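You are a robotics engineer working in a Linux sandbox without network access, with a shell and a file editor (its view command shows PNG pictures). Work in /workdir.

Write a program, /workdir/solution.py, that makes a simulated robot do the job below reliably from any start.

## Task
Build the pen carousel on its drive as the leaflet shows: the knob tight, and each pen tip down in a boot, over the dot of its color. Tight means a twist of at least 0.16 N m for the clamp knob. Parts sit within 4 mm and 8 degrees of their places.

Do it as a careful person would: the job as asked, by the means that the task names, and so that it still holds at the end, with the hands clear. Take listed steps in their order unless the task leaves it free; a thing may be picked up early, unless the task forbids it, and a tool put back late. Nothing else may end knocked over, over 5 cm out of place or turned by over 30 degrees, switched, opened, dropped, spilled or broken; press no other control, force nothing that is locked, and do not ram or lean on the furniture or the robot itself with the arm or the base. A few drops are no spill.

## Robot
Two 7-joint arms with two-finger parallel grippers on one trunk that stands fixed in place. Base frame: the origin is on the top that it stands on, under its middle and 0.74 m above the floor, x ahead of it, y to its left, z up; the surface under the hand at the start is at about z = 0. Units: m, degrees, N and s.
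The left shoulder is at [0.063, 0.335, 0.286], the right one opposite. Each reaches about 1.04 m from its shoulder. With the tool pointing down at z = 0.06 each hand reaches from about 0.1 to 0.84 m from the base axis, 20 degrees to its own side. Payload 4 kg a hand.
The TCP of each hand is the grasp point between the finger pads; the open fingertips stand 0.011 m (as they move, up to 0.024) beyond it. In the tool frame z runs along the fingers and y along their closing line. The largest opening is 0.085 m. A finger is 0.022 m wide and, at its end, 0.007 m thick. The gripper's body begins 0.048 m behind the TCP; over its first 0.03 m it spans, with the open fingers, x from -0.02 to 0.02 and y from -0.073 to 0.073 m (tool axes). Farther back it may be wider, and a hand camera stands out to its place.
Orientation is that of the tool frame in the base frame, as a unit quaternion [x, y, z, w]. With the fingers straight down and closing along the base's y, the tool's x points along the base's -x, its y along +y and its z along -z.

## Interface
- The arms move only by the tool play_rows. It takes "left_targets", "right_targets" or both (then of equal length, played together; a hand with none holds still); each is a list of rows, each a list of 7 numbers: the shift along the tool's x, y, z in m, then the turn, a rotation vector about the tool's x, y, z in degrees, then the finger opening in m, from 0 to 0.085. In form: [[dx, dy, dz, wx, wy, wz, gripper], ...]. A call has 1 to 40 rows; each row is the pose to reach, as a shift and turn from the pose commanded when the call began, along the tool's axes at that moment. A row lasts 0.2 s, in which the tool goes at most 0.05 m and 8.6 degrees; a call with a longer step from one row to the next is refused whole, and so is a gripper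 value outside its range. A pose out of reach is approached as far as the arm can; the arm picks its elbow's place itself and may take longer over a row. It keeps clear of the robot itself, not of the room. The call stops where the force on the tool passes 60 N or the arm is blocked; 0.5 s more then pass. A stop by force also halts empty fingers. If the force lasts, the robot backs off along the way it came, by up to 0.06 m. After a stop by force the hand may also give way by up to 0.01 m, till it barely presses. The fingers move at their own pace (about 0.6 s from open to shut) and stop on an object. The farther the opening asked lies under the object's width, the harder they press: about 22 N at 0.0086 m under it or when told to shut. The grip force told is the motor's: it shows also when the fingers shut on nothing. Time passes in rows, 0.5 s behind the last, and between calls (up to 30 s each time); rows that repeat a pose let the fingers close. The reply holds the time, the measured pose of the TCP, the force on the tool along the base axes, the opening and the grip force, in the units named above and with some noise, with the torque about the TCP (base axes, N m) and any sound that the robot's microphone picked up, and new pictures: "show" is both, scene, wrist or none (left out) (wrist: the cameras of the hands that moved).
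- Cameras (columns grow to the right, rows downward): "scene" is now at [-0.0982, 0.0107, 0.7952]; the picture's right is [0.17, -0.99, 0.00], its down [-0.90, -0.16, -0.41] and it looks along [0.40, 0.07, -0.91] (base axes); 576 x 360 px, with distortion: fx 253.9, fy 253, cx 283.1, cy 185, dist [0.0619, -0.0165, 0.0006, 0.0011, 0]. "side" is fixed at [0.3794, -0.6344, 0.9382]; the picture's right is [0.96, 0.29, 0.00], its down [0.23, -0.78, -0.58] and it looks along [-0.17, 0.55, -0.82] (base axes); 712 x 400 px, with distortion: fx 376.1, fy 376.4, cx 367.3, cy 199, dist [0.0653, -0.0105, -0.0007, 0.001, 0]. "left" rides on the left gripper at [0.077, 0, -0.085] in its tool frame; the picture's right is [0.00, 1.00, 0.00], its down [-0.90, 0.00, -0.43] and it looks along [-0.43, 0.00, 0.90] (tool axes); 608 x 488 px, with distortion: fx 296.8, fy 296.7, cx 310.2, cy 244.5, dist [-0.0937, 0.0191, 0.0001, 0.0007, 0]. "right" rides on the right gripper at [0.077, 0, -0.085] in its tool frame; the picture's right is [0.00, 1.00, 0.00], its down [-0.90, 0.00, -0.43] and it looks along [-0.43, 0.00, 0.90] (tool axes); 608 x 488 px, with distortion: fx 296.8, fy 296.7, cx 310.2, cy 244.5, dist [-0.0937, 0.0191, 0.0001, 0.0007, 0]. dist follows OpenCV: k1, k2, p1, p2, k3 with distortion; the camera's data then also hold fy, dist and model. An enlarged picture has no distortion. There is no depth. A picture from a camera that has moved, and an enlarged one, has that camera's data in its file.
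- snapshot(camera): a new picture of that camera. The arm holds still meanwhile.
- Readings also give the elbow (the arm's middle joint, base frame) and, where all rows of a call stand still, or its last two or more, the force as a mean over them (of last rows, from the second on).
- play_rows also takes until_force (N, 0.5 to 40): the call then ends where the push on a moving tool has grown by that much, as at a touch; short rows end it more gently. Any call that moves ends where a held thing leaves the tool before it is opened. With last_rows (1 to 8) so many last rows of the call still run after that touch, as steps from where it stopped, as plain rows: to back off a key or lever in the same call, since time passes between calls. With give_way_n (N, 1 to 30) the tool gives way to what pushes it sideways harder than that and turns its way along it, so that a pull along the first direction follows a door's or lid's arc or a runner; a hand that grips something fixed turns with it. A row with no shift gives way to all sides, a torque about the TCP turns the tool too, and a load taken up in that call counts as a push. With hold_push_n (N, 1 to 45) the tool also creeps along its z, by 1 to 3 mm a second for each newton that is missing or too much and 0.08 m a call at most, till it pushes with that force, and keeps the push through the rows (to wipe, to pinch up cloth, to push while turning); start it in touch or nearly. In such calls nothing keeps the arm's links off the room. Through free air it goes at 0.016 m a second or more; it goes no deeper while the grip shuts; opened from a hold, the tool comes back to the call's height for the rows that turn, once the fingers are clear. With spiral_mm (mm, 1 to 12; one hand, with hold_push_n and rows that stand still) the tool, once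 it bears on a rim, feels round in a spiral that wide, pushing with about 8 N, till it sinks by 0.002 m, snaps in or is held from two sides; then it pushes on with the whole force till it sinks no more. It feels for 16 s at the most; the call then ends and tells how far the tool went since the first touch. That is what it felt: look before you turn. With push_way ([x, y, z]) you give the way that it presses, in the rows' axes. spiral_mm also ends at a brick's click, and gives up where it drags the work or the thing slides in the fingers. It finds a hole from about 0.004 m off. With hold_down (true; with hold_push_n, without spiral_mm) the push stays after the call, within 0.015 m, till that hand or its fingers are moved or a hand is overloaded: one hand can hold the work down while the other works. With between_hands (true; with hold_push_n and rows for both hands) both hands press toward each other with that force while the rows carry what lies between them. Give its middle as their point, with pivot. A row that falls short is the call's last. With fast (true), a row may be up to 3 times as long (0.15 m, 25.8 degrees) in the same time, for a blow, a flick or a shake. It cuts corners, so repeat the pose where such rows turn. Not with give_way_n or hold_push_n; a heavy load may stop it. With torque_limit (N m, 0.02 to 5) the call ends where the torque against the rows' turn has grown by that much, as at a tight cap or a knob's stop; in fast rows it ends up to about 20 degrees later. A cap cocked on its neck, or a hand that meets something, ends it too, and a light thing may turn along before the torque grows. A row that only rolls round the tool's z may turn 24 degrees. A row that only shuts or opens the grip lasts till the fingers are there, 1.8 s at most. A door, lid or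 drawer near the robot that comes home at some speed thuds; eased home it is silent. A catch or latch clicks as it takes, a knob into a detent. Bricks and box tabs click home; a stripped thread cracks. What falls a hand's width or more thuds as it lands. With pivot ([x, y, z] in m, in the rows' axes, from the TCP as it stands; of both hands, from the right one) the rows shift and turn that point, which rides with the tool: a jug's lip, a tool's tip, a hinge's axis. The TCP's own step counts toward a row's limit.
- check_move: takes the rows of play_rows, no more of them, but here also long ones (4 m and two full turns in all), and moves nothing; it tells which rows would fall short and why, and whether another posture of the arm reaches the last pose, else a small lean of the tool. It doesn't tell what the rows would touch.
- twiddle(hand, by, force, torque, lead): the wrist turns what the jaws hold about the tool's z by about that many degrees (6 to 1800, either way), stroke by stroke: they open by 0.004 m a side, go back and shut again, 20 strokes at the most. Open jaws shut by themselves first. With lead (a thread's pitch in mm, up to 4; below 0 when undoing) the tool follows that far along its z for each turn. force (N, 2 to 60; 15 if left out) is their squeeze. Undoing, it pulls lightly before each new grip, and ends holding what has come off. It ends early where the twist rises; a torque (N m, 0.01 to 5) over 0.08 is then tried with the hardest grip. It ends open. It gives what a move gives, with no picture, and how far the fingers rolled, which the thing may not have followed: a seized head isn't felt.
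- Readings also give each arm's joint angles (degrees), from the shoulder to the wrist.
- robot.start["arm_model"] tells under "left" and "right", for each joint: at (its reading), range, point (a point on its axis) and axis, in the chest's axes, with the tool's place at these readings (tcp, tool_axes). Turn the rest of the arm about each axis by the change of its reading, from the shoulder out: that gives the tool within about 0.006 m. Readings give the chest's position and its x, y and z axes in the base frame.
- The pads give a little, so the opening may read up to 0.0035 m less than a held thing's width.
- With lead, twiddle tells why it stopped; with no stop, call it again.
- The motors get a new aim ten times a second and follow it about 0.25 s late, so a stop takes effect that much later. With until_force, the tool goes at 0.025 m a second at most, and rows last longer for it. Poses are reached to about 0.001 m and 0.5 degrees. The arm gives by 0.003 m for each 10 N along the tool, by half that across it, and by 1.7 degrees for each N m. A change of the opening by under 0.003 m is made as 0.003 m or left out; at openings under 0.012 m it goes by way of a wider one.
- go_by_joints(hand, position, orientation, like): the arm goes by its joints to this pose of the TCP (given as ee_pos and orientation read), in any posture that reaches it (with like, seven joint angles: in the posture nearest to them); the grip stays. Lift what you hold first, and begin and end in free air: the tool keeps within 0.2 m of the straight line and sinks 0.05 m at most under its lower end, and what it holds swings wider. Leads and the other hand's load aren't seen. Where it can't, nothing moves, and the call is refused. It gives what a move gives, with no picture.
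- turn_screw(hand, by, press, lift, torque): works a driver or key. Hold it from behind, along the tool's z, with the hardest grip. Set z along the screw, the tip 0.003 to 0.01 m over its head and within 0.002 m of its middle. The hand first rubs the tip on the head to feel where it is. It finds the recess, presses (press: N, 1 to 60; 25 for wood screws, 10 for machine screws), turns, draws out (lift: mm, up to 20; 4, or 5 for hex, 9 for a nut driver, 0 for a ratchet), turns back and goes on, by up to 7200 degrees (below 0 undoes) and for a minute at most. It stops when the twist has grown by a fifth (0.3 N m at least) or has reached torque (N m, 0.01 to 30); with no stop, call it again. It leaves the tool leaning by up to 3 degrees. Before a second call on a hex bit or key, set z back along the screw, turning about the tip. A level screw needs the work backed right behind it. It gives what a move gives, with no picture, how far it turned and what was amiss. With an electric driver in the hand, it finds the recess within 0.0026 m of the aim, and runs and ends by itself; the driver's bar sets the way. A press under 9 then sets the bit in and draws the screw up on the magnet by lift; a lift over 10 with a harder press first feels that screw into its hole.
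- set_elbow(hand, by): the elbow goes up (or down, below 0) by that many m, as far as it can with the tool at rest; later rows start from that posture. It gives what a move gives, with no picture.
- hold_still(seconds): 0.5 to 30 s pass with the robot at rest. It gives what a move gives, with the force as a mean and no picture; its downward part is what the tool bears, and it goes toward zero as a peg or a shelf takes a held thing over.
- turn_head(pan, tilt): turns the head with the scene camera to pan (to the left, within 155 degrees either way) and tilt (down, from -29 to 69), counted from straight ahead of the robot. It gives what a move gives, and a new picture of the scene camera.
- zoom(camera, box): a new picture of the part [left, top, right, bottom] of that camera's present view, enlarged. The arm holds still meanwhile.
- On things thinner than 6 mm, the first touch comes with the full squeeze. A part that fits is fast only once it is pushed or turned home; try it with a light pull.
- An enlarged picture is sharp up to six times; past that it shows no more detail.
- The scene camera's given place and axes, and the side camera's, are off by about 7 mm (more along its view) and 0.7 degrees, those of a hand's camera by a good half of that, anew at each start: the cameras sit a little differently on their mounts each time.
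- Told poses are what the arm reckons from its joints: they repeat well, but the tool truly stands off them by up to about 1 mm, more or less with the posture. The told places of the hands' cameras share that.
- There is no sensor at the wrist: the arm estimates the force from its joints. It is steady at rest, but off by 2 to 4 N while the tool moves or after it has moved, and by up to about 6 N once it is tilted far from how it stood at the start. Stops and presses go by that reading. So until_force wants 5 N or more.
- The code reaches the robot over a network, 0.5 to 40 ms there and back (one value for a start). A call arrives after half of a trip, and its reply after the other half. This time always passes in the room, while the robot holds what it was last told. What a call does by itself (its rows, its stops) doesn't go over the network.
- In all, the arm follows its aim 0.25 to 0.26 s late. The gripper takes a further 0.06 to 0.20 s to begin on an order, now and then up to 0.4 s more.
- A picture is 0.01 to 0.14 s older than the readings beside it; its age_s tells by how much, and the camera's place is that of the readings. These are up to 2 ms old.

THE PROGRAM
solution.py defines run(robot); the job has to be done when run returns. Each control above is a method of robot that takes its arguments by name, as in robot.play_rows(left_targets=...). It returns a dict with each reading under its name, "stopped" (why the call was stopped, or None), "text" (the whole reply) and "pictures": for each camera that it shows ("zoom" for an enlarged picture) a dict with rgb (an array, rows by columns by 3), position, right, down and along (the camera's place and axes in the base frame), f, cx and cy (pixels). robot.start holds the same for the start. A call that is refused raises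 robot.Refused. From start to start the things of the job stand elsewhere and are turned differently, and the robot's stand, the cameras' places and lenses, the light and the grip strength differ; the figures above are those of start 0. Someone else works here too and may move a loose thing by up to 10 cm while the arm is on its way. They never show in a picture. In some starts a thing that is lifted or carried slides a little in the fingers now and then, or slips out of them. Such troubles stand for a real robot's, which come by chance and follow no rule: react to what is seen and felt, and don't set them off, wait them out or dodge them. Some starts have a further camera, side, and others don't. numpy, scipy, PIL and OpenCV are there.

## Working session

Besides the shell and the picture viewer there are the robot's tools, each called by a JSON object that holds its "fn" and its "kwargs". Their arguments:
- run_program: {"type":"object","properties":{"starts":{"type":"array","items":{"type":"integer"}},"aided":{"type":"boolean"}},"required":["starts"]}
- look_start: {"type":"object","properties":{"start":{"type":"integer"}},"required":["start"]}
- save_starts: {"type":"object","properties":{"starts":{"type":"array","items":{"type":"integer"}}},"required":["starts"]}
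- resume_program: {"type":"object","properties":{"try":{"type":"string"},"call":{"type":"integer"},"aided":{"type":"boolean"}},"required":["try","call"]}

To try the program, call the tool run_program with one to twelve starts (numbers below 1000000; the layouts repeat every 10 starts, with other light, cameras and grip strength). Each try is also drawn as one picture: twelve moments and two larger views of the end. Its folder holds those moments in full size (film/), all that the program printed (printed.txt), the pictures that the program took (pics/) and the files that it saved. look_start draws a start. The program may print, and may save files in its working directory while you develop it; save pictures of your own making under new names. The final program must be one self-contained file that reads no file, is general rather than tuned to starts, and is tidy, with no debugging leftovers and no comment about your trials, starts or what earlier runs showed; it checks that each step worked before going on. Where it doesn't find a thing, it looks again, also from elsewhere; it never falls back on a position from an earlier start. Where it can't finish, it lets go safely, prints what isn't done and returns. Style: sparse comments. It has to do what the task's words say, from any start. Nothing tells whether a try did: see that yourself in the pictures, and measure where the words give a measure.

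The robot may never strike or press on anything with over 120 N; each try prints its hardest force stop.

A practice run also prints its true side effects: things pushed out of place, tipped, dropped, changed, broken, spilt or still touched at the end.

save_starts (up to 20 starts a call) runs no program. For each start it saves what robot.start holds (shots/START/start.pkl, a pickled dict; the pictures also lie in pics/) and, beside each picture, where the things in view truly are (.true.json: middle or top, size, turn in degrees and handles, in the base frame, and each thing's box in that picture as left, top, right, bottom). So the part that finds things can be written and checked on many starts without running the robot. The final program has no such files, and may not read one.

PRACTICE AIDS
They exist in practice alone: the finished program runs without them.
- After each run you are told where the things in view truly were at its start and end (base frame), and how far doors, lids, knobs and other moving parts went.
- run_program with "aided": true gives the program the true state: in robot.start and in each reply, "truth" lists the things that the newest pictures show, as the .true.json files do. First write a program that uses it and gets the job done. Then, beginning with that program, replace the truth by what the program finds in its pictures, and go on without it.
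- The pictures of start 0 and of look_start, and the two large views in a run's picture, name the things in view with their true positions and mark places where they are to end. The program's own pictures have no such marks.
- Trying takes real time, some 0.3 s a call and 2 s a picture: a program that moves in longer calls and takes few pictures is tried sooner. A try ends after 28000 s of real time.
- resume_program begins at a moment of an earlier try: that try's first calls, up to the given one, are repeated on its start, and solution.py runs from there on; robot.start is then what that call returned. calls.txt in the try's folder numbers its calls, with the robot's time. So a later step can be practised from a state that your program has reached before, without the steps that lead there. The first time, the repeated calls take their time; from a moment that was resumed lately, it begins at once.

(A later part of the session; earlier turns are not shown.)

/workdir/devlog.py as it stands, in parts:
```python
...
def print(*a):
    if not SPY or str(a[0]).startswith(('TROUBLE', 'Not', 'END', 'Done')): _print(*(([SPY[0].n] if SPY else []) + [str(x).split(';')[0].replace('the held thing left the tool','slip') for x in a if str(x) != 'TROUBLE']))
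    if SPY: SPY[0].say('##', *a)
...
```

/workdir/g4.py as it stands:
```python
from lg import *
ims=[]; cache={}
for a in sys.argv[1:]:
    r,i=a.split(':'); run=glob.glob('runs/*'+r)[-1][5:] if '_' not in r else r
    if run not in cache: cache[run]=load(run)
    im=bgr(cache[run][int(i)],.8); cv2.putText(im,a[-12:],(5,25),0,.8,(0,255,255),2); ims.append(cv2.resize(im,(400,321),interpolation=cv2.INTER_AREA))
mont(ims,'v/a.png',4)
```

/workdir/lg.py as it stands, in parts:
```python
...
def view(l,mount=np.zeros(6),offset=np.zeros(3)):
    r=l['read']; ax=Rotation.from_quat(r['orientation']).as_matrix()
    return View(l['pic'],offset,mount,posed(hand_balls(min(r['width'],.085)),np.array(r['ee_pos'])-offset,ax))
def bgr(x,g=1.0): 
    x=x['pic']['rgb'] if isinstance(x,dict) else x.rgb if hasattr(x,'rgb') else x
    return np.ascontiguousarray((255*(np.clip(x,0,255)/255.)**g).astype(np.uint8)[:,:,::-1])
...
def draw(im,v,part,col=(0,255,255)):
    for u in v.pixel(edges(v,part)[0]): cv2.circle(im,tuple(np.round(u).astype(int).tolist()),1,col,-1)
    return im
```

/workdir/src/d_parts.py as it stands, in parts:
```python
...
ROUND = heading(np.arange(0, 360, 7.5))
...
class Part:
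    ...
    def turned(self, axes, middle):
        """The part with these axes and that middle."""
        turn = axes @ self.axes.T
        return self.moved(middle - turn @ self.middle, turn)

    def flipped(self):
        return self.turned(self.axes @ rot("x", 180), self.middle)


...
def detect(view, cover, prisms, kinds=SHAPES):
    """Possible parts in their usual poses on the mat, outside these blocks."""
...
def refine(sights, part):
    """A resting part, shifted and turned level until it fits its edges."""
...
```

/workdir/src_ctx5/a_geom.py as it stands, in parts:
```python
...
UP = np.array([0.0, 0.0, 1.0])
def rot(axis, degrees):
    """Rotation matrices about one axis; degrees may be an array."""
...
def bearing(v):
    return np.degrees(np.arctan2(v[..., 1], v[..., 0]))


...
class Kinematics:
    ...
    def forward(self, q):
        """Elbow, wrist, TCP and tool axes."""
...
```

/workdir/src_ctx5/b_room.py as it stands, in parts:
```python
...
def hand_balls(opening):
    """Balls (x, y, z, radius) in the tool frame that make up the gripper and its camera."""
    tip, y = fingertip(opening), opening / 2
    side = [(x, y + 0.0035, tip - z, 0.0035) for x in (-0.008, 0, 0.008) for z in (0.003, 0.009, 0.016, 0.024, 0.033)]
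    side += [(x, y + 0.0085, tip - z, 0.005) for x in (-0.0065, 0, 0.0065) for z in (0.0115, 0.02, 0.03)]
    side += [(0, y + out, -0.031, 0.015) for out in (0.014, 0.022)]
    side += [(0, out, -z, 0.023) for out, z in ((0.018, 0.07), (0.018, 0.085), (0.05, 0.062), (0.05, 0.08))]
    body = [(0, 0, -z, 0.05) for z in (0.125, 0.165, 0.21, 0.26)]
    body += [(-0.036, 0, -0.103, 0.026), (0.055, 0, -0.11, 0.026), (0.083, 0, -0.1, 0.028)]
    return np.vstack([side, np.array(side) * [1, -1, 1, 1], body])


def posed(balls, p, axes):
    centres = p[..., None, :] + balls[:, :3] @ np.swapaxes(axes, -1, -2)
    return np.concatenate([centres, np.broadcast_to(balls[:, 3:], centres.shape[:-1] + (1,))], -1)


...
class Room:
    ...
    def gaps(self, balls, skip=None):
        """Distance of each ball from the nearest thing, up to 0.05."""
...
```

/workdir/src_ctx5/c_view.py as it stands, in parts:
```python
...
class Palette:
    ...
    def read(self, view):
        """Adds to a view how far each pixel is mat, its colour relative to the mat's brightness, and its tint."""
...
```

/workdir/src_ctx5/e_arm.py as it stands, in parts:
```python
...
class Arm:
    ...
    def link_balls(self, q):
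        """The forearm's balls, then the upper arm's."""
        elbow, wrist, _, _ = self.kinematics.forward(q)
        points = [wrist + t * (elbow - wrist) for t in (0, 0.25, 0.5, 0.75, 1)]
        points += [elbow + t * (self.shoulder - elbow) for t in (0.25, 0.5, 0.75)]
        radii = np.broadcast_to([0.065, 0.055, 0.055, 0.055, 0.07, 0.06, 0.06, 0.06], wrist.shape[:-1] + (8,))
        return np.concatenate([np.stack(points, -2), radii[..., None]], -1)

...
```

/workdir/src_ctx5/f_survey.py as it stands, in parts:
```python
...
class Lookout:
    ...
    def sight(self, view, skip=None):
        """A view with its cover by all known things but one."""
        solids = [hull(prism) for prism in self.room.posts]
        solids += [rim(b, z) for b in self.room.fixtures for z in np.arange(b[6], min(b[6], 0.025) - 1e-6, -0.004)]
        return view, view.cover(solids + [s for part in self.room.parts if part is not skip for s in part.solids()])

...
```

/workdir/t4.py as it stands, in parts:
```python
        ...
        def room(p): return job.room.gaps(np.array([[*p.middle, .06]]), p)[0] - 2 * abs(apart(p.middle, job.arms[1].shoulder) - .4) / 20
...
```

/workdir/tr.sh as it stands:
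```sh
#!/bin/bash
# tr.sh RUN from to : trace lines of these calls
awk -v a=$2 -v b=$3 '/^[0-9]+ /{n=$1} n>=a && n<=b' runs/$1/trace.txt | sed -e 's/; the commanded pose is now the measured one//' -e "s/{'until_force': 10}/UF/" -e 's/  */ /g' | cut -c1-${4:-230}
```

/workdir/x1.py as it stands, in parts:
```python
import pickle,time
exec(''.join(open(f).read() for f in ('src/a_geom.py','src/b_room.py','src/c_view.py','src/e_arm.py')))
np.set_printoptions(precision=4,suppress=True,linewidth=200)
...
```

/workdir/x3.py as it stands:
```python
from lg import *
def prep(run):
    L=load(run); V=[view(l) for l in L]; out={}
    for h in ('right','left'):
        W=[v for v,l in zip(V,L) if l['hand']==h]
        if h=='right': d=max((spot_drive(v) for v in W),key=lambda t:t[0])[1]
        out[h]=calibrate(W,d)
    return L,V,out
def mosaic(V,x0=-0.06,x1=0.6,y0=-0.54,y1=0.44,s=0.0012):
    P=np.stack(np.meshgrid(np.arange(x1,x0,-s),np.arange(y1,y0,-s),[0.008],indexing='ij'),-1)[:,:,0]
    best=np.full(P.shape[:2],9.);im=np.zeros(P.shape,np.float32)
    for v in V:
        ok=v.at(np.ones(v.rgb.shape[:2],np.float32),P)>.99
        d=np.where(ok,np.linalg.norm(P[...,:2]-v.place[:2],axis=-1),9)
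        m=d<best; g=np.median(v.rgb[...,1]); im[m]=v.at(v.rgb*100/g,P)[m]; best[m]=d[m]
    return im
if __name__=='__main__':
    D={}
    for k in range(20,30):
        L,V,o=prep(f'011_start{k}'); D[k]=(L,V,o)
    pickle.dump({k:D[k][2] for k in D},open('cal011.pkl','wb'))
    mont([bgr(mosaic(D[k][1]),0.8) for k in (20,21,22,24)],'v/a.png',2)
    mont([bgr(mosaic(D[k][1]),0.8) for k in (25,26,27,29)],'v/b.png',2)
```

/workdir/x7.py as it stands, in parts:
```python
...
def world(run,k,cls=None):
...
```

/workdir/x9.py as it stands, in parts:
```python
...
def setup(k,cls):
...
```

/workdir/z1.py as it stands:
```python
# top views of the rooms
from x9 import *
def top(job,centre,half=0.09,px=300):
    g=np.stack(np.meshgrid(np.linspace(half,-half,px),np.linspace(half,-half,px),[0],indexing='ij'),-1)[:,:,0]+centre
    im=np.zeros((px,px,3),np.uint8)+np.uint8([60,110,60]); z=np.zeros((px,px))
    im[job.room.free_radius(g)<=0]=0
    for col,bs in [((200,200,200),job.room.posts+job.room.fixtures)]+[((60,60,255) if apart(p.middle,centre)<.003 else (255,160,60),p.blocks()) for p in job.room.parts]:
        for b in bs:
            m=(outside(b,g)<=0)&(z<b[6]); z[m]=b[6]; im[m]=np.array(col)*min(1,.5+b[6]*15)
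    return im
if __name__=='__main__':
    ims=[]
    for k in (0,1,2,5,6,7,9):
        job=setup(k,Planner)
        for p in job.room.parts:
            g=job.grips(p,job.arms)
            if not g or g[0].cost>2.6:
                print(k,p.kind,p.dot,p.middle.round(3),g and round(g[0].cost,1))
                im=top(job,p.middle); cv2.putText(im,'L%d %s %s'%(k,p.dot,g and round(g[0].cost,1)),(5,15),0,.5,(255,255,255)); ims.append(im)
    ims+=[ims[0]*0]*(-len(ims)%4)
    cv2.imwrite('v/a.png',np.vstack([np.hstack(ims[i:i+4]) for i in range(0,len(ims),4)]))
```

{"fn": "run_program", "kwargs": {"starts": [70,72,75,77,78], "aided": true}}

```text
start 70: the program ran to its end; ended at 261 s after 114 calls; force stops 0; side effects: none; picture: runs/021_start70/film.png
truly, at the start (base frame, m): carousel wheel middle [0.402, 0.281, 0.012], turned -96.0 degrees; rubber boot middle [0.392, -0.106, 0.01], turned -179.0 degrees; rubber boot middle [0.278, 0.223, 0.01], turned 129.0 degrees; rubber boot middle [0.204, 0.172, 0.01], turned 59.0 degrees; rubber boot middle [0.088, 0.145, 0.01], turned 167.0 degrees; rubber boot middle [0.504, -0.044, 0.01], turned -12.0 degrees; rubber boot middle [0.363, 0.143, 0.01], turned -75.0 degrees; rubber boot middle [0.26, 0.283, 0.01], turned -19.0 degrees; rubber boot middle [0.205, 0.334, 0.01], turned 7.0 degrees; spacer sleeve middle [0.408, -0.165, 0.009], turned -179.0 degrees; pen guide middle [0.502, -0.292, 0.01], turned 74.0 degrees; black plotter pen middle [0.303, -0.112, 0.007], turned -82.0 degrees; red plotter pen middle [0.096, -0.148, 0.008], turned 164.0 degrees; green plotter pen middle [0.293, -0.089, 0.007], turned -123.0 degrees; blue plotter pen middle [0.215, 0.068, 0.008], turned 151.0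 degrees; purple plotter pen middle [0.141, 0.033, 0.008], turned 95.0 degrees
truly, at the end (base frame, m): carousel wheel middle [0.402, 0.281, 0.012], turned -96.0 degrees; rubber boot middle [0.392, -0.106, 0.01], turned -179.0 degrees; rubber boot middle [0.278, 0.223, 0.01], turned 129.0 degrees; rubber boot middle [0.204, 0.172, 0.01], turned 59.0 degrees; rubber boot middle [0.088, 0.145, 0.01], turned 167.0 degrees; rubber boot middle [0.504, -0.044, 0.01], turned -12.0 degrees; rubber boot middle [0.363, 0.143, 0.01], turned -75.0 degrees; rubber boot middle [0.26, 0.283, 0.01], turned -19.0 degrees; rubber boot middle [0.205, 0.334, 0.01], turned 7.0 degrees; spacer sleeve middle [0.408, -0.165, 0.009], turned -179.0 degrees; pen guide middle [0.502, -0.292, 0.01], turned 74.0 degrees; black plotter pen middle [0.353, -0.484, 0.008], turned 120.0 degrees; red plotter pen middle [0.096, -0.148, 0.008], turned 164.0 degrees; green plotter pen middle [0.234, -0.417, 0.008], turned -142.0 degrees; blue plotter pen middle [0.215, 0.068, 0.008], turned 151.0 degrees; purple plotter pen middle [0.141, 0.033, 0.008], turned 95.0 degrees
39 END hard [6, 4]
44 the fingers didn't get the green pen
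53 the green pen isn't where it was
78 there is no good grip on the green pen
90 END laid 4 4 cost 3.9 roll 0
101 END laid 6 5 cost 0.8 roll 0
114 END laid 4 0 cost 0.3 roll 0

start 72: the program ran to its end; ended at 159 s after 72 calls; force stops 0; side effects: none; picture: runs/021_start72/film.png
truly, at the start (base frame, m): carousel wheel middle [0.418, 0.095, 0.012], turned 53.0 degrees; rubber boot middle [0.321, 0.219, 0.01], turned -48.0 degrees; rubber boot middle [0.466, -0.138, 0.01], turned -119.0 degrees; rubber boot middle [0.12, 0.231, 0.01], turned 18.0 degrees; rubber boot middle [0.131, 0.032, 0.01], turned -72.0 degrees; rubber boot middle [0.362, 0.27, 0.01], turned -86.0 degrees; rubber boot middle [0.185, -0.185, 0.01], turned 38.0 degrees; rubber boot middle [0.216, 0.107, 0.01], turned -110.0 degrees; rubber boot middle [0.21, 0.048, 0.01], turned -127.0 degrees; spacer sleeve middle [0.018, -0.201, 0.009], turned 18.0 degrees; pen guide middle [0.321, -0.263, 0.01], turned -179.0 degrees; black plotter pen middle [0.37, -0.159, 0.008], turned -32.0 degrees; red plotter pen middle [0.405, -0.083, 0.008], turned -122.0 degrees; green plotter pen middle [0.176, -0.099, 0.008], turned -15.0 degrees; blue plotter pen middle [0.387, -0.358, 0.008], turned -118.0 degrees; purple plotter pen middle [0.342, -0.447, 0.008], turned 165.0 degrees
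truly, at the end (base frame, m): carousel wheel middle [0.418, 0.095, 0.012], turned 53.0 degrees; rubber boot middle [0.321, 0.219, 0.01], turned -48.0 degrees; rubber boot middle [0.466, -0.138, 0.01], turned -119.0 degrees; rubber boot middle [0.12, 0.231, 0.01], turned 18.0 degrees; rubber boot middle [0.131, 0.032, 0.01], turned -72.0 degrees; rubber boot middle [0.362, 0.27, 0.01], turned -86.0 degrees; rubber boot middle [0.185, -0.185, 0.01], turned 38.0 degrees; rubber boot middle [0.216, 0.107, 0.01], turned -110.0 degrees; rubber boot middle [0.21, 0.048, 0.01], turned -127.0 degrees; spacer sleeve middle [0.018, -0.201, 0.009], turned 18.0 degrees; pen guide middle [0.321, -0.263, 0.01], turned -179.0 degrees; black plotter pen middle [0.37, -0.159, 0.008], turned -32.0 degrees; red plotter pen middle [0.405, -0.083, 0.008], turned -122.0 degrees; green plotter pen middle [0.474, 0.272, 0.008], turned -120.0 degrees; blue plotter pen middle [0.387, -0.358, 0.008], turned -118.0 degrees; purple plotter pen middle [0.342, -0.447, 0.008], turned 165.0 degrees
39 END hard [6]
72 END laid 6 2 cost 0.6 roll 0

start 75: the program ran to its end; ended at 191 s after 86 calls; force stops 0; side effects: none; picture: runs/021_start75/film.png
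truly, at the start (base frame, m): carousel wheel middle [0.341, 0.339, 0.012], turned -149.0 degrees; rubber boot middle [0.452, 0.002, 0.01], turned 173.0 degrees; rubber boot middle [0.459, 0.09, 0.01], turned 163.0 degrees; rubber boot middle [0.168, 0.005, 0.01], turned -9.0 degrees; rubber boot middle [0.386, 0.098, 0.01], turned 28.0 degrees; rubber boot middle [0.292, 0.111, 0.01], turned 165.0 degrees; rubber boot middle [0.522, -0.039, 0.01], turned 159.0 degrees; rubber boot middle [0.435, -0.039, 0.01], turned 3.0 degrees; rubber boot middle [0.149, 0.223, 0.01], turned 70.0 degrees; spacer sleeve middle [0.199, -0.166, 0.009], turned 119.0 degrees; pen guide middle [0.403, -0.289, 0.01], turned -28.0 degrees; black plotter pen middle [0.391, -0.174, 0.008], turned 132.0 degrees; red plotter pen middle [0.209, -0.317, 0.008], turned 8.0 degrees; green plotter pen middle [0.122, -0.021, 0.008], turned -15.0 degrees; blue plotter pen middle [0.134, -0.232, 0.008], turned -35.0 degrees; purple plotter pen middle [0.43, -0.43, 0.008], turned -147.0 degrees
truly, at the end (base frame, m): carousel wheel middle [0.341, 0.339, 0.012], turned -149.0 degrees; rubber boot middle [0.452, 0.002, 0.01], turned 173.0 degrees; rubber boot middle [0.459, 0.09, 0.01], turned 163.0 degrees; rubber boot middle [0.168, 0.005, 0.01], turned -9.0 degrees; rubber boot middle [0.386, 0.098, 0.01], turned 28.0 degrees; rubber boot middle [0.292, 0.111, 0.01], turned 165.0 degrees; rubber boot middle [0.522, -0.039, 0.01], turned 159.0 degrees; rubber boot middle [0.435, -0.039, 0.01], turned 3.0 degrees; rubber boot middle [0.149, 0.223, 0.01], turned 70.0 degrees; spacer sleeve middle [0.199, -0.166, 0.009], turned 119.0 degrees; pen guide middle [0.403, -0.289, 0.01], turned -28.0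 degrees; black plotter pen middle [0.391, -0.174, 0.008], turned 132.0 degrees; red plotter pen middle [0.209, -0.317, 0.008], turned 8.0 degrees; green plotter pen middle [0.122, -0.021, 0.008], turned -15.0 degrees; blue plotter pen middle [0.134, -0.232, 0.008], turned -35.0 degrees; purple plotter pen middle [0.43, -0.43, 0.008], turned -147.0 degrees
40 END hard [1, 3]
72 END laid 1 2 cost 0.8 roll 0
86 END laid 3 0 cost 4.3 roll -8

start 77: the program ran to its end; ended at 380 s after 143 calls; force stops 0; side effects: none; picture: runs/021_start77/film.png
truly, at the start (base frame, m): carousel wheel middle [0.399, 0.086, 0.012], turned -165.0 degrees; rubber boot middle [0.253, 0.246, 0.01], turned 8.0 degrees; rubber boot middle [0.475, -0.06, 0.01], turned -89.0 degrees; rubber boot middle [0.235, 0.048, 0.01], turned 130.0 degrees; rubber boot middle [0.127, 0.039, 0.01], turned -14.0 degrees; rubber boot middle [0.415, -0.202, 0.01], turned 59.0 degrees; rubber boot middle [0.446, -0.022, 0.01], turned 20.0 degrees; rubber boot middle [0.305, 0.194, 0.01], turned -176.0 degrees; rubber boot middle [0.439, 0.222, 0.01], turned 179.0 degrees; spacer sleeve middle [0.345, -0.203, 0.009], turned 18.0 degrees; pen guide middle [0.348, -0.295, 0.01], turned 179.0 degrees; black plotter pen middle [0.379, -0.068, 0.008], turned 50.0 degrees; red plotter pen middle [0.135, -0.159, 0.008], turned 90.0 degrees; green plotter pen middle [0.124, -0.046, 0.008], turned 124.0 degrees; blue plotter pen middle [0.018, -0.103, 0.008], turned -58.0 degrees; purple plotter pen middle [0.184, -0.422, 0.007], turned 90.0 degrees
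truly, at the end (base frame, m): carousel wheel middle [0.399, 0.086, 0.012], turned -165.0 degrees; rubber boot middle [0.253, 0.246, 0.01], turned 8.0 degrees; rubber boot middle [0.475, -0.06, 0.01], turned -89.0 degrees; rubber boot middle [0.235, 0.048, 0.01], turned 130.0 degrees; rubber boot middle [0.127, 0.039, 0.01], turned -14.0 degrees; rubber boot middle [0.415, -0.202, 0.01], turned 59.0 degrees; rubber boot middle [0.446, -0.022, 0.01], turned 20.0 degrees; rubber boot middle [0.305, 0.194, 0.01], turned -176.0 degrees; rubber boot middle [0.439, 0.222, 0.01], turned 179.0 degrees; spacer sleeve middle [0.345, -0.203, 0.009], turned 18.0 degrees; pen guide middle [0.348, -0.295, 0.01], turned 179.0 degrees; black plotter pen middle [0.379, -0.068, 0.008], turned 50.0 degrees; red plotter pen middle [0.135, -0.159, 0.008], turned 90.0 degrees; green plotter pen middle [0.124, -0.046, 0.008], turned 124.0 degrees; blue plotter pen middle [0.018, -0.103, 0.008], turned -58.0 degrees; purple plotter pen middle [0.144, -0.48, 0.008], turned 90.0 degrees
39 END hard [1, 0]
65 the fingers met something at the orange pen
70 the fingers met something at the orange pen
75 the fingers met something at the orange pen
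80 the fingers met something at the orange pen
85 the fingers met something at the orange pen
90 the fingers met something at the orange pen
95 the fingers met something at the orange pen
143 END laid 0 3 cost 3.5 roll 0

start 78: the program ran to its end; ended at 83 s after 39 calls; force stops 0; side effects: none; picture: runs/021_start78/film.png
truly, at the start (base frame, m): carousel wheel middle [0.392, 0.195, 0.012], turned 167.0 degrees; rubber boot middle [0.25, 0.142, 0.01], turned -13.0 degrees; rubber boot middle [0.287, 0.295, 0.01], turned -151.0 degrees; rubber boot middle [0.151, 0.227, 0.01], turned 110.0 degrees; rubber boot middle [0.092, 0.125, 0.01], turned -53.0 degrees; rubber boot middle [0.182, -0.047, 0.01], turned 15.0 degrees; rubber boot middle [0.547, 0.161, 0.01], turned 64.0 degrees; rubber boot middle [0.395, 0.049, 0.01], turned 84.0 degrees; rubber boot middle [0.297, 0.074, 0.01], turned 3.0 degrees; spacer sleeve middle [0.525, 0.068, 0.009], turned -142.0 degrees; pen guide middle [0.404, -0.296, 0.01], turned 5.0 degrees; black plotter pen middle [0.25, -0.436, 0.008], turned 79.0 degrees; red plotter pen middle [0.161, -0.111, 0.008], turned -8.0 degrees; green plotter pen middle [0.421, -0.436, 0.008], turned 157.0 degrees; blue plotter pen middle [0.514, -0.277, 0.008], turned -176.0 degrees; purple plotter pen middle [0.097, -0.215, 0.008], turned 92.0 degrees
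truly, at the end (base frame, m): carousel wheel middle [0.392, 0.195, 0.012], turned 167.0 degrees; rubber boot middle [0.25, 0.142, 0.01], turned -13.0 degrees; rubber boot middle [0.287, 0.295, 0.01], turned -151.0 degrees; rubber boot middle [0.151, 0.227, 0.01], turned 110.0 degrees; rubber boot middle [0.092, 0.125, 0.01], turned -53.0 degrees; rubber boot middle [0.182, -0.047, 0.01], turned 15.0 degrees; rubber boot middle [0.547, 0.161, 0.01], turned 64.0 degrees; rubber boot middle [0.395, 0.049, 0.01], turned 84.0 degrees; rubber boot middle [0.297, 0.074, 0.01], turned 3.0 degrees; spacer sleeve middle [0.525, 0.068, 0.009], turned -142.0 degrees; pen guide middle [0.404, -0.296, 0.01], turned 5.0 degrees; black plotter pen middle [0.25, -0.436, 0.008], turned 79.0 degrees; red plotter pen middle [0.161, -0.111, 0.008], turned -8.0 degrees; green plotter pen middle [0.421, -0.436, 0.008], turned 157.0 degrees; blue plotter pen middle [0.514, -0.277, 0.008], turned -176.0 degrees; purple plotter pen middle [0.097, -0.215, 0.008], turned 92.0 degrees
39 END hard []
```

```bash
cd /workdir && ./tr.sh 021_start70 40 90 200 | grep -v "go_b\|colour" | sed 's/q \[[^]]*\] //' ; echo; ./tr.sh 021_start77 40 72 200| grep -v "go_b\|colour" | sed 's/q \[[^]]*\] //'
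```

```text
41 zoom l [218, 179, 391, 317] # 18
## track pen [-3.9268 2.1655 0. ] 0.63 0.69 
## track pen [ 0.0803 0.1864 -0. ] 0.91 0.91 
## take pen 6 left cost 4.4 [ 0.2981 -0.0905 0.0082] 0.012 0.024 0
42 play l 110+3.3 [ 0.3204 -0.0974 0.0731] F [-1.0, 1.8, 1.2] w 0.0236 0.0 (2, [-5.0, 8.0, 51.4, 24.0]) 
43 play l 112+2.1 [ 0.3204 -0.0981 0.0377] F [-0.1, 2.0, 2.1] w 0.0236 0.1 (8, [0.0, -9.6, 33.6, 24.0]) UF 
44 play l 113+1.1 [ 0.3204 -0.0981 0.0376] F [0.0, 2.1, 2.1] w 0.0036 0.1 (1, [0.0, 0.0, 0.0, 4.0]) 
## TROUBLE the fingers didn't get the green pen
45 play l 114+0.9 [ 0.3201 -0.0979 0.0378] F [-0.4, 1.7, 1.7] w 0.0092 0.0 (1, [0.0, 0.0, 0.0, 9.6]) 
46 play l 116+2.0 [ 0.3201 -0.0982 0.1604] F [-0.9, 0.8, 1.4] w 0.0092 0.0 (7, [-0.1, 33.5, -117.1, 9.6]) 
49 zoom r [224, 125, 401, 267] # 19
## track pen [-1.1398 4.5427 -0. ] 0.44 0.7 
## track pen [-1.0942 -3.2773 0. ] 0.70 0.9 
51 zoom r [231, 151, 385, 275] # 20
53 zoom r [179, 153, 352, 292] # 21
## track pen [0.8822 0.5522 0. ] 0.57 0.57 
## TROUBLE the green pen isn't where it was
54 play r 139+1.4 [ 0.3551 -0.0654 0.1601] F [-1.3, 0.0, 1.3] w 0.0852 0.0 (3, [-27.4, -0.4, -45.6, 85.0]) 
56 zoom r [124, 0, 484, 290] # 22
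58 zoom r [203, 119, 418, 292] # 23
60 zoom r [202, 120, 417, 292] # 24
62 zoom r [201, 120, 415, 292] # 25
## hunt pen 6 [ 0.2979 -0.0874 0.01 ] 3
65 zoom l [218, 142, 399, 287] # 26
## track pen [ 0.4801 -1.2688 0. ] 0.87 0.87 
## track pen [ 0.7132 0.0427 -0. ] 0.86 0.86 
## nudge 6 left cost 7.0 [ 0.2976 -0.0867 0.0094] 0.005 [0.0073 0.0069 0. ] [ 0.3001 -0.0843 0.0421] 0
66 play l 172+1.7 [ 0.2998 -0.0837 0.1271] F [1.3, 1.7, -1.4] w 0.0 17.6 (1, [0.0, 0.0, 0.0, 0.0]) 
67 play l 173+1.0 [ 0.2998 -0.0854 0.0766] F [1.1, -0.7, 0.3] w 0.0 18.0 (2, [0.6, -1.3, 50.0, 0.0]) 
68 play l 175+1.9 [ 0.3002 -0.0851 0.0416] F [0.7, 0.0, -0.5] w 0.0 17.2 (7, [0.0, 0.0, 35.0, 0.0]) UF 
69 play l 176+0.7 [ 0.3002 -0.0851 0.04 ] F [0.1, 0.2, -0.2] w 0.0 17.6 (1, [0.0, 0.0, 2.0, 0.0]) 
70 play l 177+1.3 [ 0.3078 -0.0782 0.0403] F [0.6, -0.6, -1.1] w 0.0 17.9 (4, [-10.0, 0.0, 0.0, 0.0]) {'until_force': 15} 
71 play l 178+1.1 [ 0.3082 -0.0786 0.0753] F [-0.4, 0.2, -1.1] w 0.0 17.8 (3, [0.0, 0.0, -35.0, 0.0]) 
72 play l 179+0.9 [ 0.3003 -0.0849 0.1273] F [-1.1, 2.1, -1.3] w 0.0299 0.0 (2, [10.0, -0.0, -52.0, 30.0]) 
73 zoom l [218, 148, 397, 291] # 27
## track pen [ 0.564 2.2014 -0. ] 0.82 0.82 
76 zoom r [232, 151, 386, 274] # 28
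78 zoom r [248, 156, 421, 295] # 29
## track pen [0.3187 0.2903 0. ] 0.88 0.88 
## track pen [-1.2771 1.1129 0. ] 0.84 0.84 
## TROUBLE there is no good grip on the green pen
79 play r 194+2.6 [ 0.3498 -0.112 0.1604] F [-1.8, 0.8, 1.5] w 0.0852 0.0 (3, [-26.8, 0.1, -46.0, 85.0]) 
81 zoom r [216, 121, 399, 268] # 30
## track pen [0.1825 0.2555 0. ] 0.79 0.79 
## track pen [0.4088 0.1215 0. ] 0.85 0.85 
## take pen 4 right cost 3.9 [ 0.296 -0.1097 0.0082] 0.012 0.019 0
82 play r 201+2.0 [ 0.274 -0.0997 0.0685] F [-1.7, 0.1, 0.0] w 0.0189 0.1 (2, [0.1, -0.3, 49.6, 19.0]) 
83 play r 203+2.3 [ 0.2745 -0.1001 0.0329] F [-2.6, -0.1, 0.9] w 0.0189 0.1 (8, [0.0, 0.0, 35.0, 19.0]) UF 
84 play r 204+0.9 [ 0.2745 -0.1001 0.033 ] F [-2.4, 0.0, 1.0] w 0.0121 15.9 (1, [0.0, 0.0, 0.0, 4.0]) 
85 play r 206+1.5 [ 0.2744 -0.0997 0.1038] F [-0.5, 0.6, 1.0] w 0.0121 17.0 (5, [0.0, 0.0, -70.0, 4.0]) 
## lay [ 0.36 -0.45 0.0089] cost 12.2
87 play r 212+3.3 [ 0.3824 -0.437 0.0307] F [-2.1, 0.2, 1.7] w 0.0121 17.1 (14, [-8.5, 0.0, 69.5, 4.0]) UF 
88 play r 213+1.3 [ 0.3824 -0.4369 0.0306] F [-2.1, 0.2, 1.8] w 0.0201 0.1 (1, [0.0, 0.0, 0.0, 20.1]) 
89 play r 215+1.9 [ 0.3833 -0.4368 0.0653] F [-0.6, 0.2, 0.1] w 0.0201 0.0 (3, [4.3, 0.0, -34.7, 20.1]) 
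90 play r 216+0.9 [ 0.3924 -0.432 0.1155] F [0.0, -1.2, 0.4] w 0.0201 0.1 (2, [-4.3, 0.0, -50.3, 20.1]) 
## END laid 4 4 cost 3.9 roll 0

42 zoom r [225, 148, 400, 289] # 18
## track pen [ 1.2813 -1.2003 -0. ] 0.96 0.96 
## nudge 1 right cost 8.9 [ 0.1469 -0.3512 0.0082] 0.015 [-0.0086 -0.0158 0. ] [ 0.1584 -0.33 0.0316] 45
43 play r 118+3.5 [ 0.1854 -0.2758 0.0917] F [-0.4, -2.0, -1.9] w 0.0 22.3 (1, [0.0, 0.0, 0.0, 0.0]) 
44 play r 119+1.1 [ 0.1581 -0.3297 0.0668] F [1.0, -1.9, -1.0] w 0.0 22.4 (2, [25.1, -1.8, 60.6, 0.0]) 
45 play r 121+2.1 [ 0.1579 -0.3303 0.0312] F [0.4, -1.4, -2.4] w 0.0 22.2 (8, [-24.7, 0.0, 24.7, 0.0]) UF 
46 play r 122+0.8 [ 0.1579 -0.3304 0.0314] F [0.6, -1.3, -2.3] w 0.0 22.4 (1, [0.0, 0.0, 0.0, 0.0]) 
47 play r 124+1.7 [ 0.1508 -0.3454 0.0322] F [2.1, -0.8, 0.8] w 0.0 22.9 (6, [12.7, 0.0, 12.7, 0.0]) {'until_force': 15} 
48 play r 125+1.1 [ 0.1496 -0.3462 0.0664] F [0.4, -2.0, -1.3] w 0.0 22.9 (3, [24.7, 0.0, -24.7, 0.0]) 
49 play r 126+1.0 [ 0.1876 -0.2766 0.092 ] F [0.5, -1.0, -1.6] w 0.0301 0.1 (2, [-37.5, -0.0, -73.0, 30.0]) 
50 zoom r [228, 134, 399, 272] # 19
## track pen [-0.6721 -2.2352 0. ] 0.65 0.95 
53 zoom r [250, 152, 432, 298] # 20
## track pen [-0.7782 0.6019 0. ] 0.96 0.96 
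## nudge 1 right cost 9.0 [ 0.1398 -0.3634 0.0082] 0.015 [-0.0082 -0.016 0. ] [ 0.1589 -0.3528 0.0287] -30
54 play r 139+3.0 [ 0.1978 -0.3726 0.1025] F [-0.9, -2.1, -1.6] w 0.0 22.5 (1, [0.0, 0.0, 0.0, 0.0]) 
55 play r 140+0.9 [ 0.1582 -0.3526 0.0632] F [-0.6, -1.6, -3.0] w 0.0 22.6 (2, [-18.3, -0.2, 55.2, 0.0]) 
56 play r 142+2.1 [ 0.1589 -0.3525 0.0283] F [-1.6, -3.4, -1.5] w 0.0 22.4 (8, [17.5, 0.0, 30.3, 0.0]) UF 
57 play r 143+0.8 [ 0.1592 -0.3527 0.0284] F [-1.7, -3.3, -1.3] w 0.0 22.4 (1, [0.0, 0.0, 0.0, 0.0]) 
58 play r 145+1.9 [ 0.1513 -0.3685 0.0309] F [-0.3, -1.4, 5.0] w 0.0 22.8 (7, [-0.0, 18.0, 0.0, 0.0]) {'until_force': 15} 
59 play r 146+1.1 [ 0.1507 -0.3691 0.0641] F [-0.6, -1.2, -2.1] w 0.0 23.0 (3, [-17.5, 0.0, -30.3, 0.0]) 
60 play r 147+0.9 [ 0.1966 -0.3719 0.1029] F [-0.3, -2.9, -1.3] w 0.0301 0.0 (2, [17.5, -18.0, -54.7, 30.0]) 
61 zoom r [267, 152, 450, 298] # 21
## track pen [-2.4945 -0.2152 -0. ] 0.62 0.85 
63 zoom r [224, 138, 403, 282] # 22
## track pen [0.9613 0.7539 0. ] 0.79 0.79 
## take pen 1 right cost 2.2 [ 0.1327 -0.3736 0.0082] 0.012 0.024 40
64 play r 157+1.5 [ 0.1538 -0.3883 0.0632] F [0.3, -2.6, -2.0] w 0.024 0.0 (2, [22.2, -1.0, 57.9, 24.0]) 
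65 play r 159+2.2 [ 0.1536 -0.3879 0.0307] F [-0.7, -3.2, -1.3] w 0.024 0.0 (7, [-22.5, 0.0, 26.8, 24.0]) UF stopped in row 7 (right hand): the force on the tool changed b
## TROUBLE the fingers met something at the orange pen
66 play r 161+1.9 [ 0.1539 -0.3876 0.1599] F [-1.6, -1.9, -2.2] w 0.024 0.1 (7, [83.0, 0.3, -99.1, 24.0]) 
68 zoom r [224, 138, 404, 282] # 23
## track pen [-0.0201 0.2734 0. ] 0.80 0.8 
## take pen 1 right cost 3.1 [ 0.1327 -0.3733 0.0082] 0.012 0.024 40
69 play r 164+1.6 [ 0.1538 -0.388 0.0629] F [-0.3, -2.4, -2.4] w 0.024 0.0 (2, [22.6, 0.0, 58.3, 24.0]) 
70 play r 166+2.2 [ 0.1539 -0.3877 0.0311] F [-2.7, -2.9, -0.8] w 0.024 0.0 (7, [-22.5, 0.0, 26.8, 24.0]) UF stopped in row 7 (right hand): the force on the tool changed b
## TROUBLE the fingers met something at the orange pen
71 play r 168+1.9 [ 0.1543 -0.3888 0.1603] F [-0.2, -2.5, -2.5] w 0.024 0.0 (7, [82.7, -0.2, -98.9, 24.0]) 
```

```bash
cd /workdir && python g4.py 021_start70:18 021_start70:19 021_start70:21 021_start70:26 021_start70:27 021_start70:29 021_start77:20 021_start77:22
```

```text
(no output)
```

View /workdir/v/a.png

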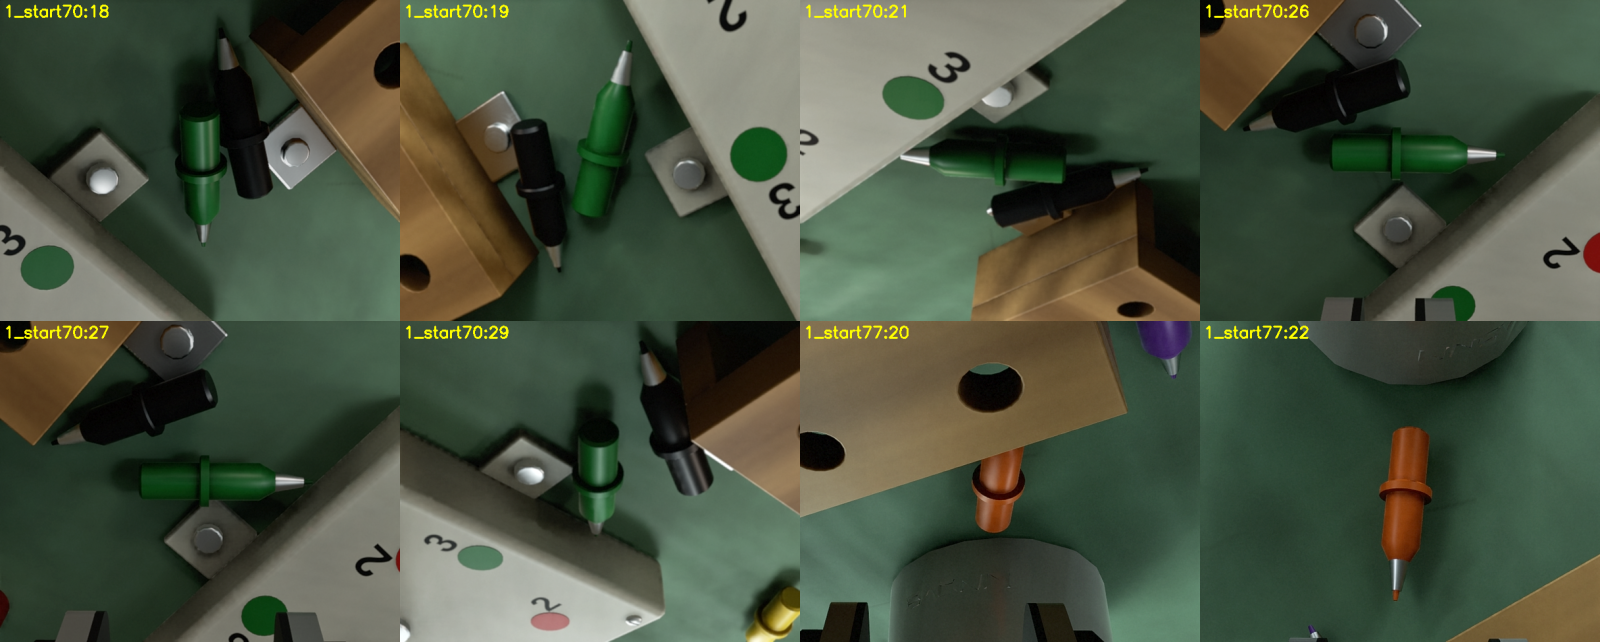

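```bash
cd /workdir && grep -n "^65 \|^70 \|^95 \|^64 " runs/021_start77/trace.txt | cut -c1-420; ls runs/021_start77/film; sed -n '63,67p' runs/021_start77/calls.txt | cut -c1-200; cat > z10.py <<'E'
from z1 import *
job=setup(7,Planner); arm=job.arms[1]
l=[x for x in open('runs/021_start77/trace.txt') if x.startswith('65 ')][0]
q=np.array(re.findall(r'q \[([^\]]*)\]',l)[0].split(),float); _,_,p,axes=arm.kinematics.forward(q); print(p,axes)
p=np.array([.1536,-.3879,.0307]); b=posed(hand_balls(.024),p,axes)
job.room.parts=[x for x in job.room.parts if x.dot!=1]
g=job.room.gaps(b)
for i in np.argsort(g)[:5]: print((g[i]*1000).round(1),hand_balls(.024)[i],b[i])
print(np.sort(b[:,2]-b[:,3])[:4], job.room.rack, arm.link_balls(q))
E
python z10.py
```

```text
78:64 play r 157+1.5 [ 0.1538 -0.3883  0.0632] q [   4   52   55  134  -33   61 -132] F [0.3, -2.6, -2.0] w 0.024 0.0 (2, [22.2, -1.0, 57.9, 24.0])  
79:65 play r 159+2.2 [ 0.1536 -0.3879  0.0307] q [   2   57   51  134  -38   57 -129] F [-0.7, -3.2, -1.3] w 0.024 0.0 (7, [-22.5, 0.0, 26.8, 24.0]) {'until_force': 10} stopped in row 7 (right hand): the force on the tool changed by as much as was asked; the commanded pose now lies on the row's line, as far along as the tool got
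88:70 play r 166+2.2 [ 0.1539 -0.3877  0.0311] q [   1   56   50  134  -38   56 -130] F [-2.7, -2.9, -0.8] w 0.024 0.0 (7, [-22.5, 0.0, 26.8, 24.0]) {'until_force': 10} stopped in row 7 (right hand): the force on the tool changed by as much as was asked; the commanded pose now lies on the row's line, as far along as the tool got
133:95 play r 255+2.3 [ 0.153  -0.3888  0.0302] q [-35  45   0 133  -1  42   1] F [-0.1, -2.1, -1.3] w 0.024 0.1 (7, [22.5, 0.0, 26.8, 24.0]) {'until_force': 10} stopped in row 7 (right hand): the force on the tool changed by as much as was asked; the commanded pose now lies on the row's line, as far along as the tool got
00_0s.png
01_23s.png
02_39s.png
03_62s.png
04_109s.png
05_121s.png
06_155s.png
07_176s.png
08_226s.png
09_284s.png
10_321s.png
11_380s.png
63 155.2 s zoom
64 156.7 s play_rows
65 158.9 s play_rows
66 160.8 s play_rows
67 162.5 s go_by_joints
[ 0.1481 -0.386   0.0396] [[-0.6376  0.5559 -0.5334]
 [ 0.4246  0.8312  0.3589]
 [ 0.6429  0.0023 -0.766 ]]
4.8 [-0.0065  0.0205 -0.0057  0.005 ] [ 0.1722 -0.3757  0.0309  0.005 ]
5.5 [ 0.     0.026 -0.031  0.015] [ 0.1846 -0.3774  0.0545  0.015 ]
5.5 [ 0.     0.034 -0.031  0.015] [ 0.189  -0.3708  0.0545  0.015 ]
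6.6 [-0.008   0.0155 -0.0087  0.0035] [ 0.1719 -0.3815  0.0322  0.0035]
9.0 [ 0.      0.0205 -0.0057  0.005 ] [ 0.168  -0.3729  0.0351  0.005 ]
[0.0057 0.0058 0.0103 0.0104] (np.float64(0.2241863027087961), np.float64(-0.320352309624007), np.float64(90.01556736839642), 0.0897, 0.0422, 0, 0.034) [[ 0.3131 -0.497   0.2767  0.065 ]
 [ 0.338  -0.4522  0.3362  0.055 ]
 [ 0.3629 -0.4074  0.3958  0.055 ]
 [ 0.3877 -0.3625  0.4554  0.055 ]
 [ 0.4126 -0.3177  0.515   0.07  ]
 [ 0.3244 -0.3208  0.4577  0.06  ]
 [ 0.2362 -0.3238  0.4004  0.06  ]
 [ 0.1481 -0.3269  0.3431  0.06  ]]
```

```bash
cd /workdir && python - <<'E'
def sub(f,a,b):
    s=open(f).read(); assert s.count(a)==1,(f,a,s.count(a)); open(f,'w').write(s.replace(a,b))
sub('src/b_room.py','''    side += [(0, y + out, -0.031, 0.015) for out in (0.014, 0.022)]
''','''    side += [(x, y + out, -z, 0.006) for x in (-0.009, 0.009) for out, z in ((0.008, 0.017), (0.019, 0.023), (0.029, 0.024))]
    side += [(0, y + out, -0.034, 0.016) for out in (0.012, 0.022)]
''')
E
cat > z11.py <<'E'
from x7 import *
L,V,job=world('021_start70',0)
pen=next(p for p in job.room.parts if p.dot==6); print(pen.middle,bearing(pen.axes[:,2]),pen.score,pen.support)
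ims=[]
for i in (18,19,21):
    arm=job.arms[L[i]['hand']=='right']; v=view(L[i],arm.mount,arm.offset); arm.palette.read(v); s=job.sight(v,pen)
    im=bgr(v,.8); draw(im,v,pen,(0,0,255))
    t=time.time(); C=job.detect(s,['pen']); print(i,'detect %.1fs'%(time.time()-t))
    for c in C:
        f=refine([s],c); print('  cand',f.middle,round(bearing(f.axes[:,2])),'%.2f %.2f'%(c.score,f.support)); draw(im,v,f)
    for turn in (-24,-12,0,12,24):
        fs=[refine([s],st.turned(rot('z',turn)@st.axes,st.middle+.005*w)) for st in (pen,pen.flipped()) for w in list(ROUND[::8])+[0*UP]]; f=max(fs,key=lambda f:f.support)
        print('  turn',turn,f.middle,round(bearing(f.axes[:,2])),'%.2f'%f.support)
    ims.append(im)
cv2.imwrite('v/a.png',np.hstack(ims))
E
python z11.py 2>&1 | grep -v "^cal"
```

```text
[ 0.302  -0.0927  0.0082] -38.599561138723494 0.80870134 0.6353954076766968
18 detect 0.1s
  cand [ 0.2987 -0.091   0.0082] -35 0.82 0.90
  cand [ 0.2989 -0.0913  0.0082] 142 0.68 0.62
  turn -24 [ 0.3008 -0.0934  0.0082] 117 0.51
  turn -12 [ 0.2998 -0.0971  0.0082] -49 0.53
  turn 0 [ 0.2981 -0.0905  0.0082] -32 0.69
  turn 12 [ 0.3    -0.0922  0.0082] -30 0.76
  turn 24 [ 0.2995 -0.0937  0.0082] 165 0.62
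19 detect 0.1s
  cand [ 0.2981 -0.087   0.0082] -46 0.98 0.70
  cand [ 0.2973 -0.0863  0.0082] 133 0.75 0.73
  turn -24 [ 0.3037 -0.087   0.0082] 116 0.50
  turn -12 [ 0.2992 -0.0881  0.0082] -45 0.61
  turn 0 [ 0.2987 -0.0876  0.0082] -43 0.68
  turn 12 [ 0.2997 -0.0879  0.0082] -36 0.58
  turn 24 [ 0.3001 -0.0881  0.0082] 160 0.42
21 detect 0.1s
  cand [ 0.2963 -0.0859  0.0082] -47 0.88 0.79
  cand [ 0.2971 -0.0859  0.0082] 135 0.64 0.63
  turn -24 [ 0.3    -0.0871  0.0082] 112 0.49
  turn -12 [ 0.2973 -0.0935  0.0082] -49 0.45
  turn 0 [ 0.2982 -0.0921  0.0082] -34 0.47
  turn 12 [ 0.2993 -0.0871  0.0082] -30 0.54
  turn 24 [ 0.2998 -0.0889  0.0082] 168 0.58
```

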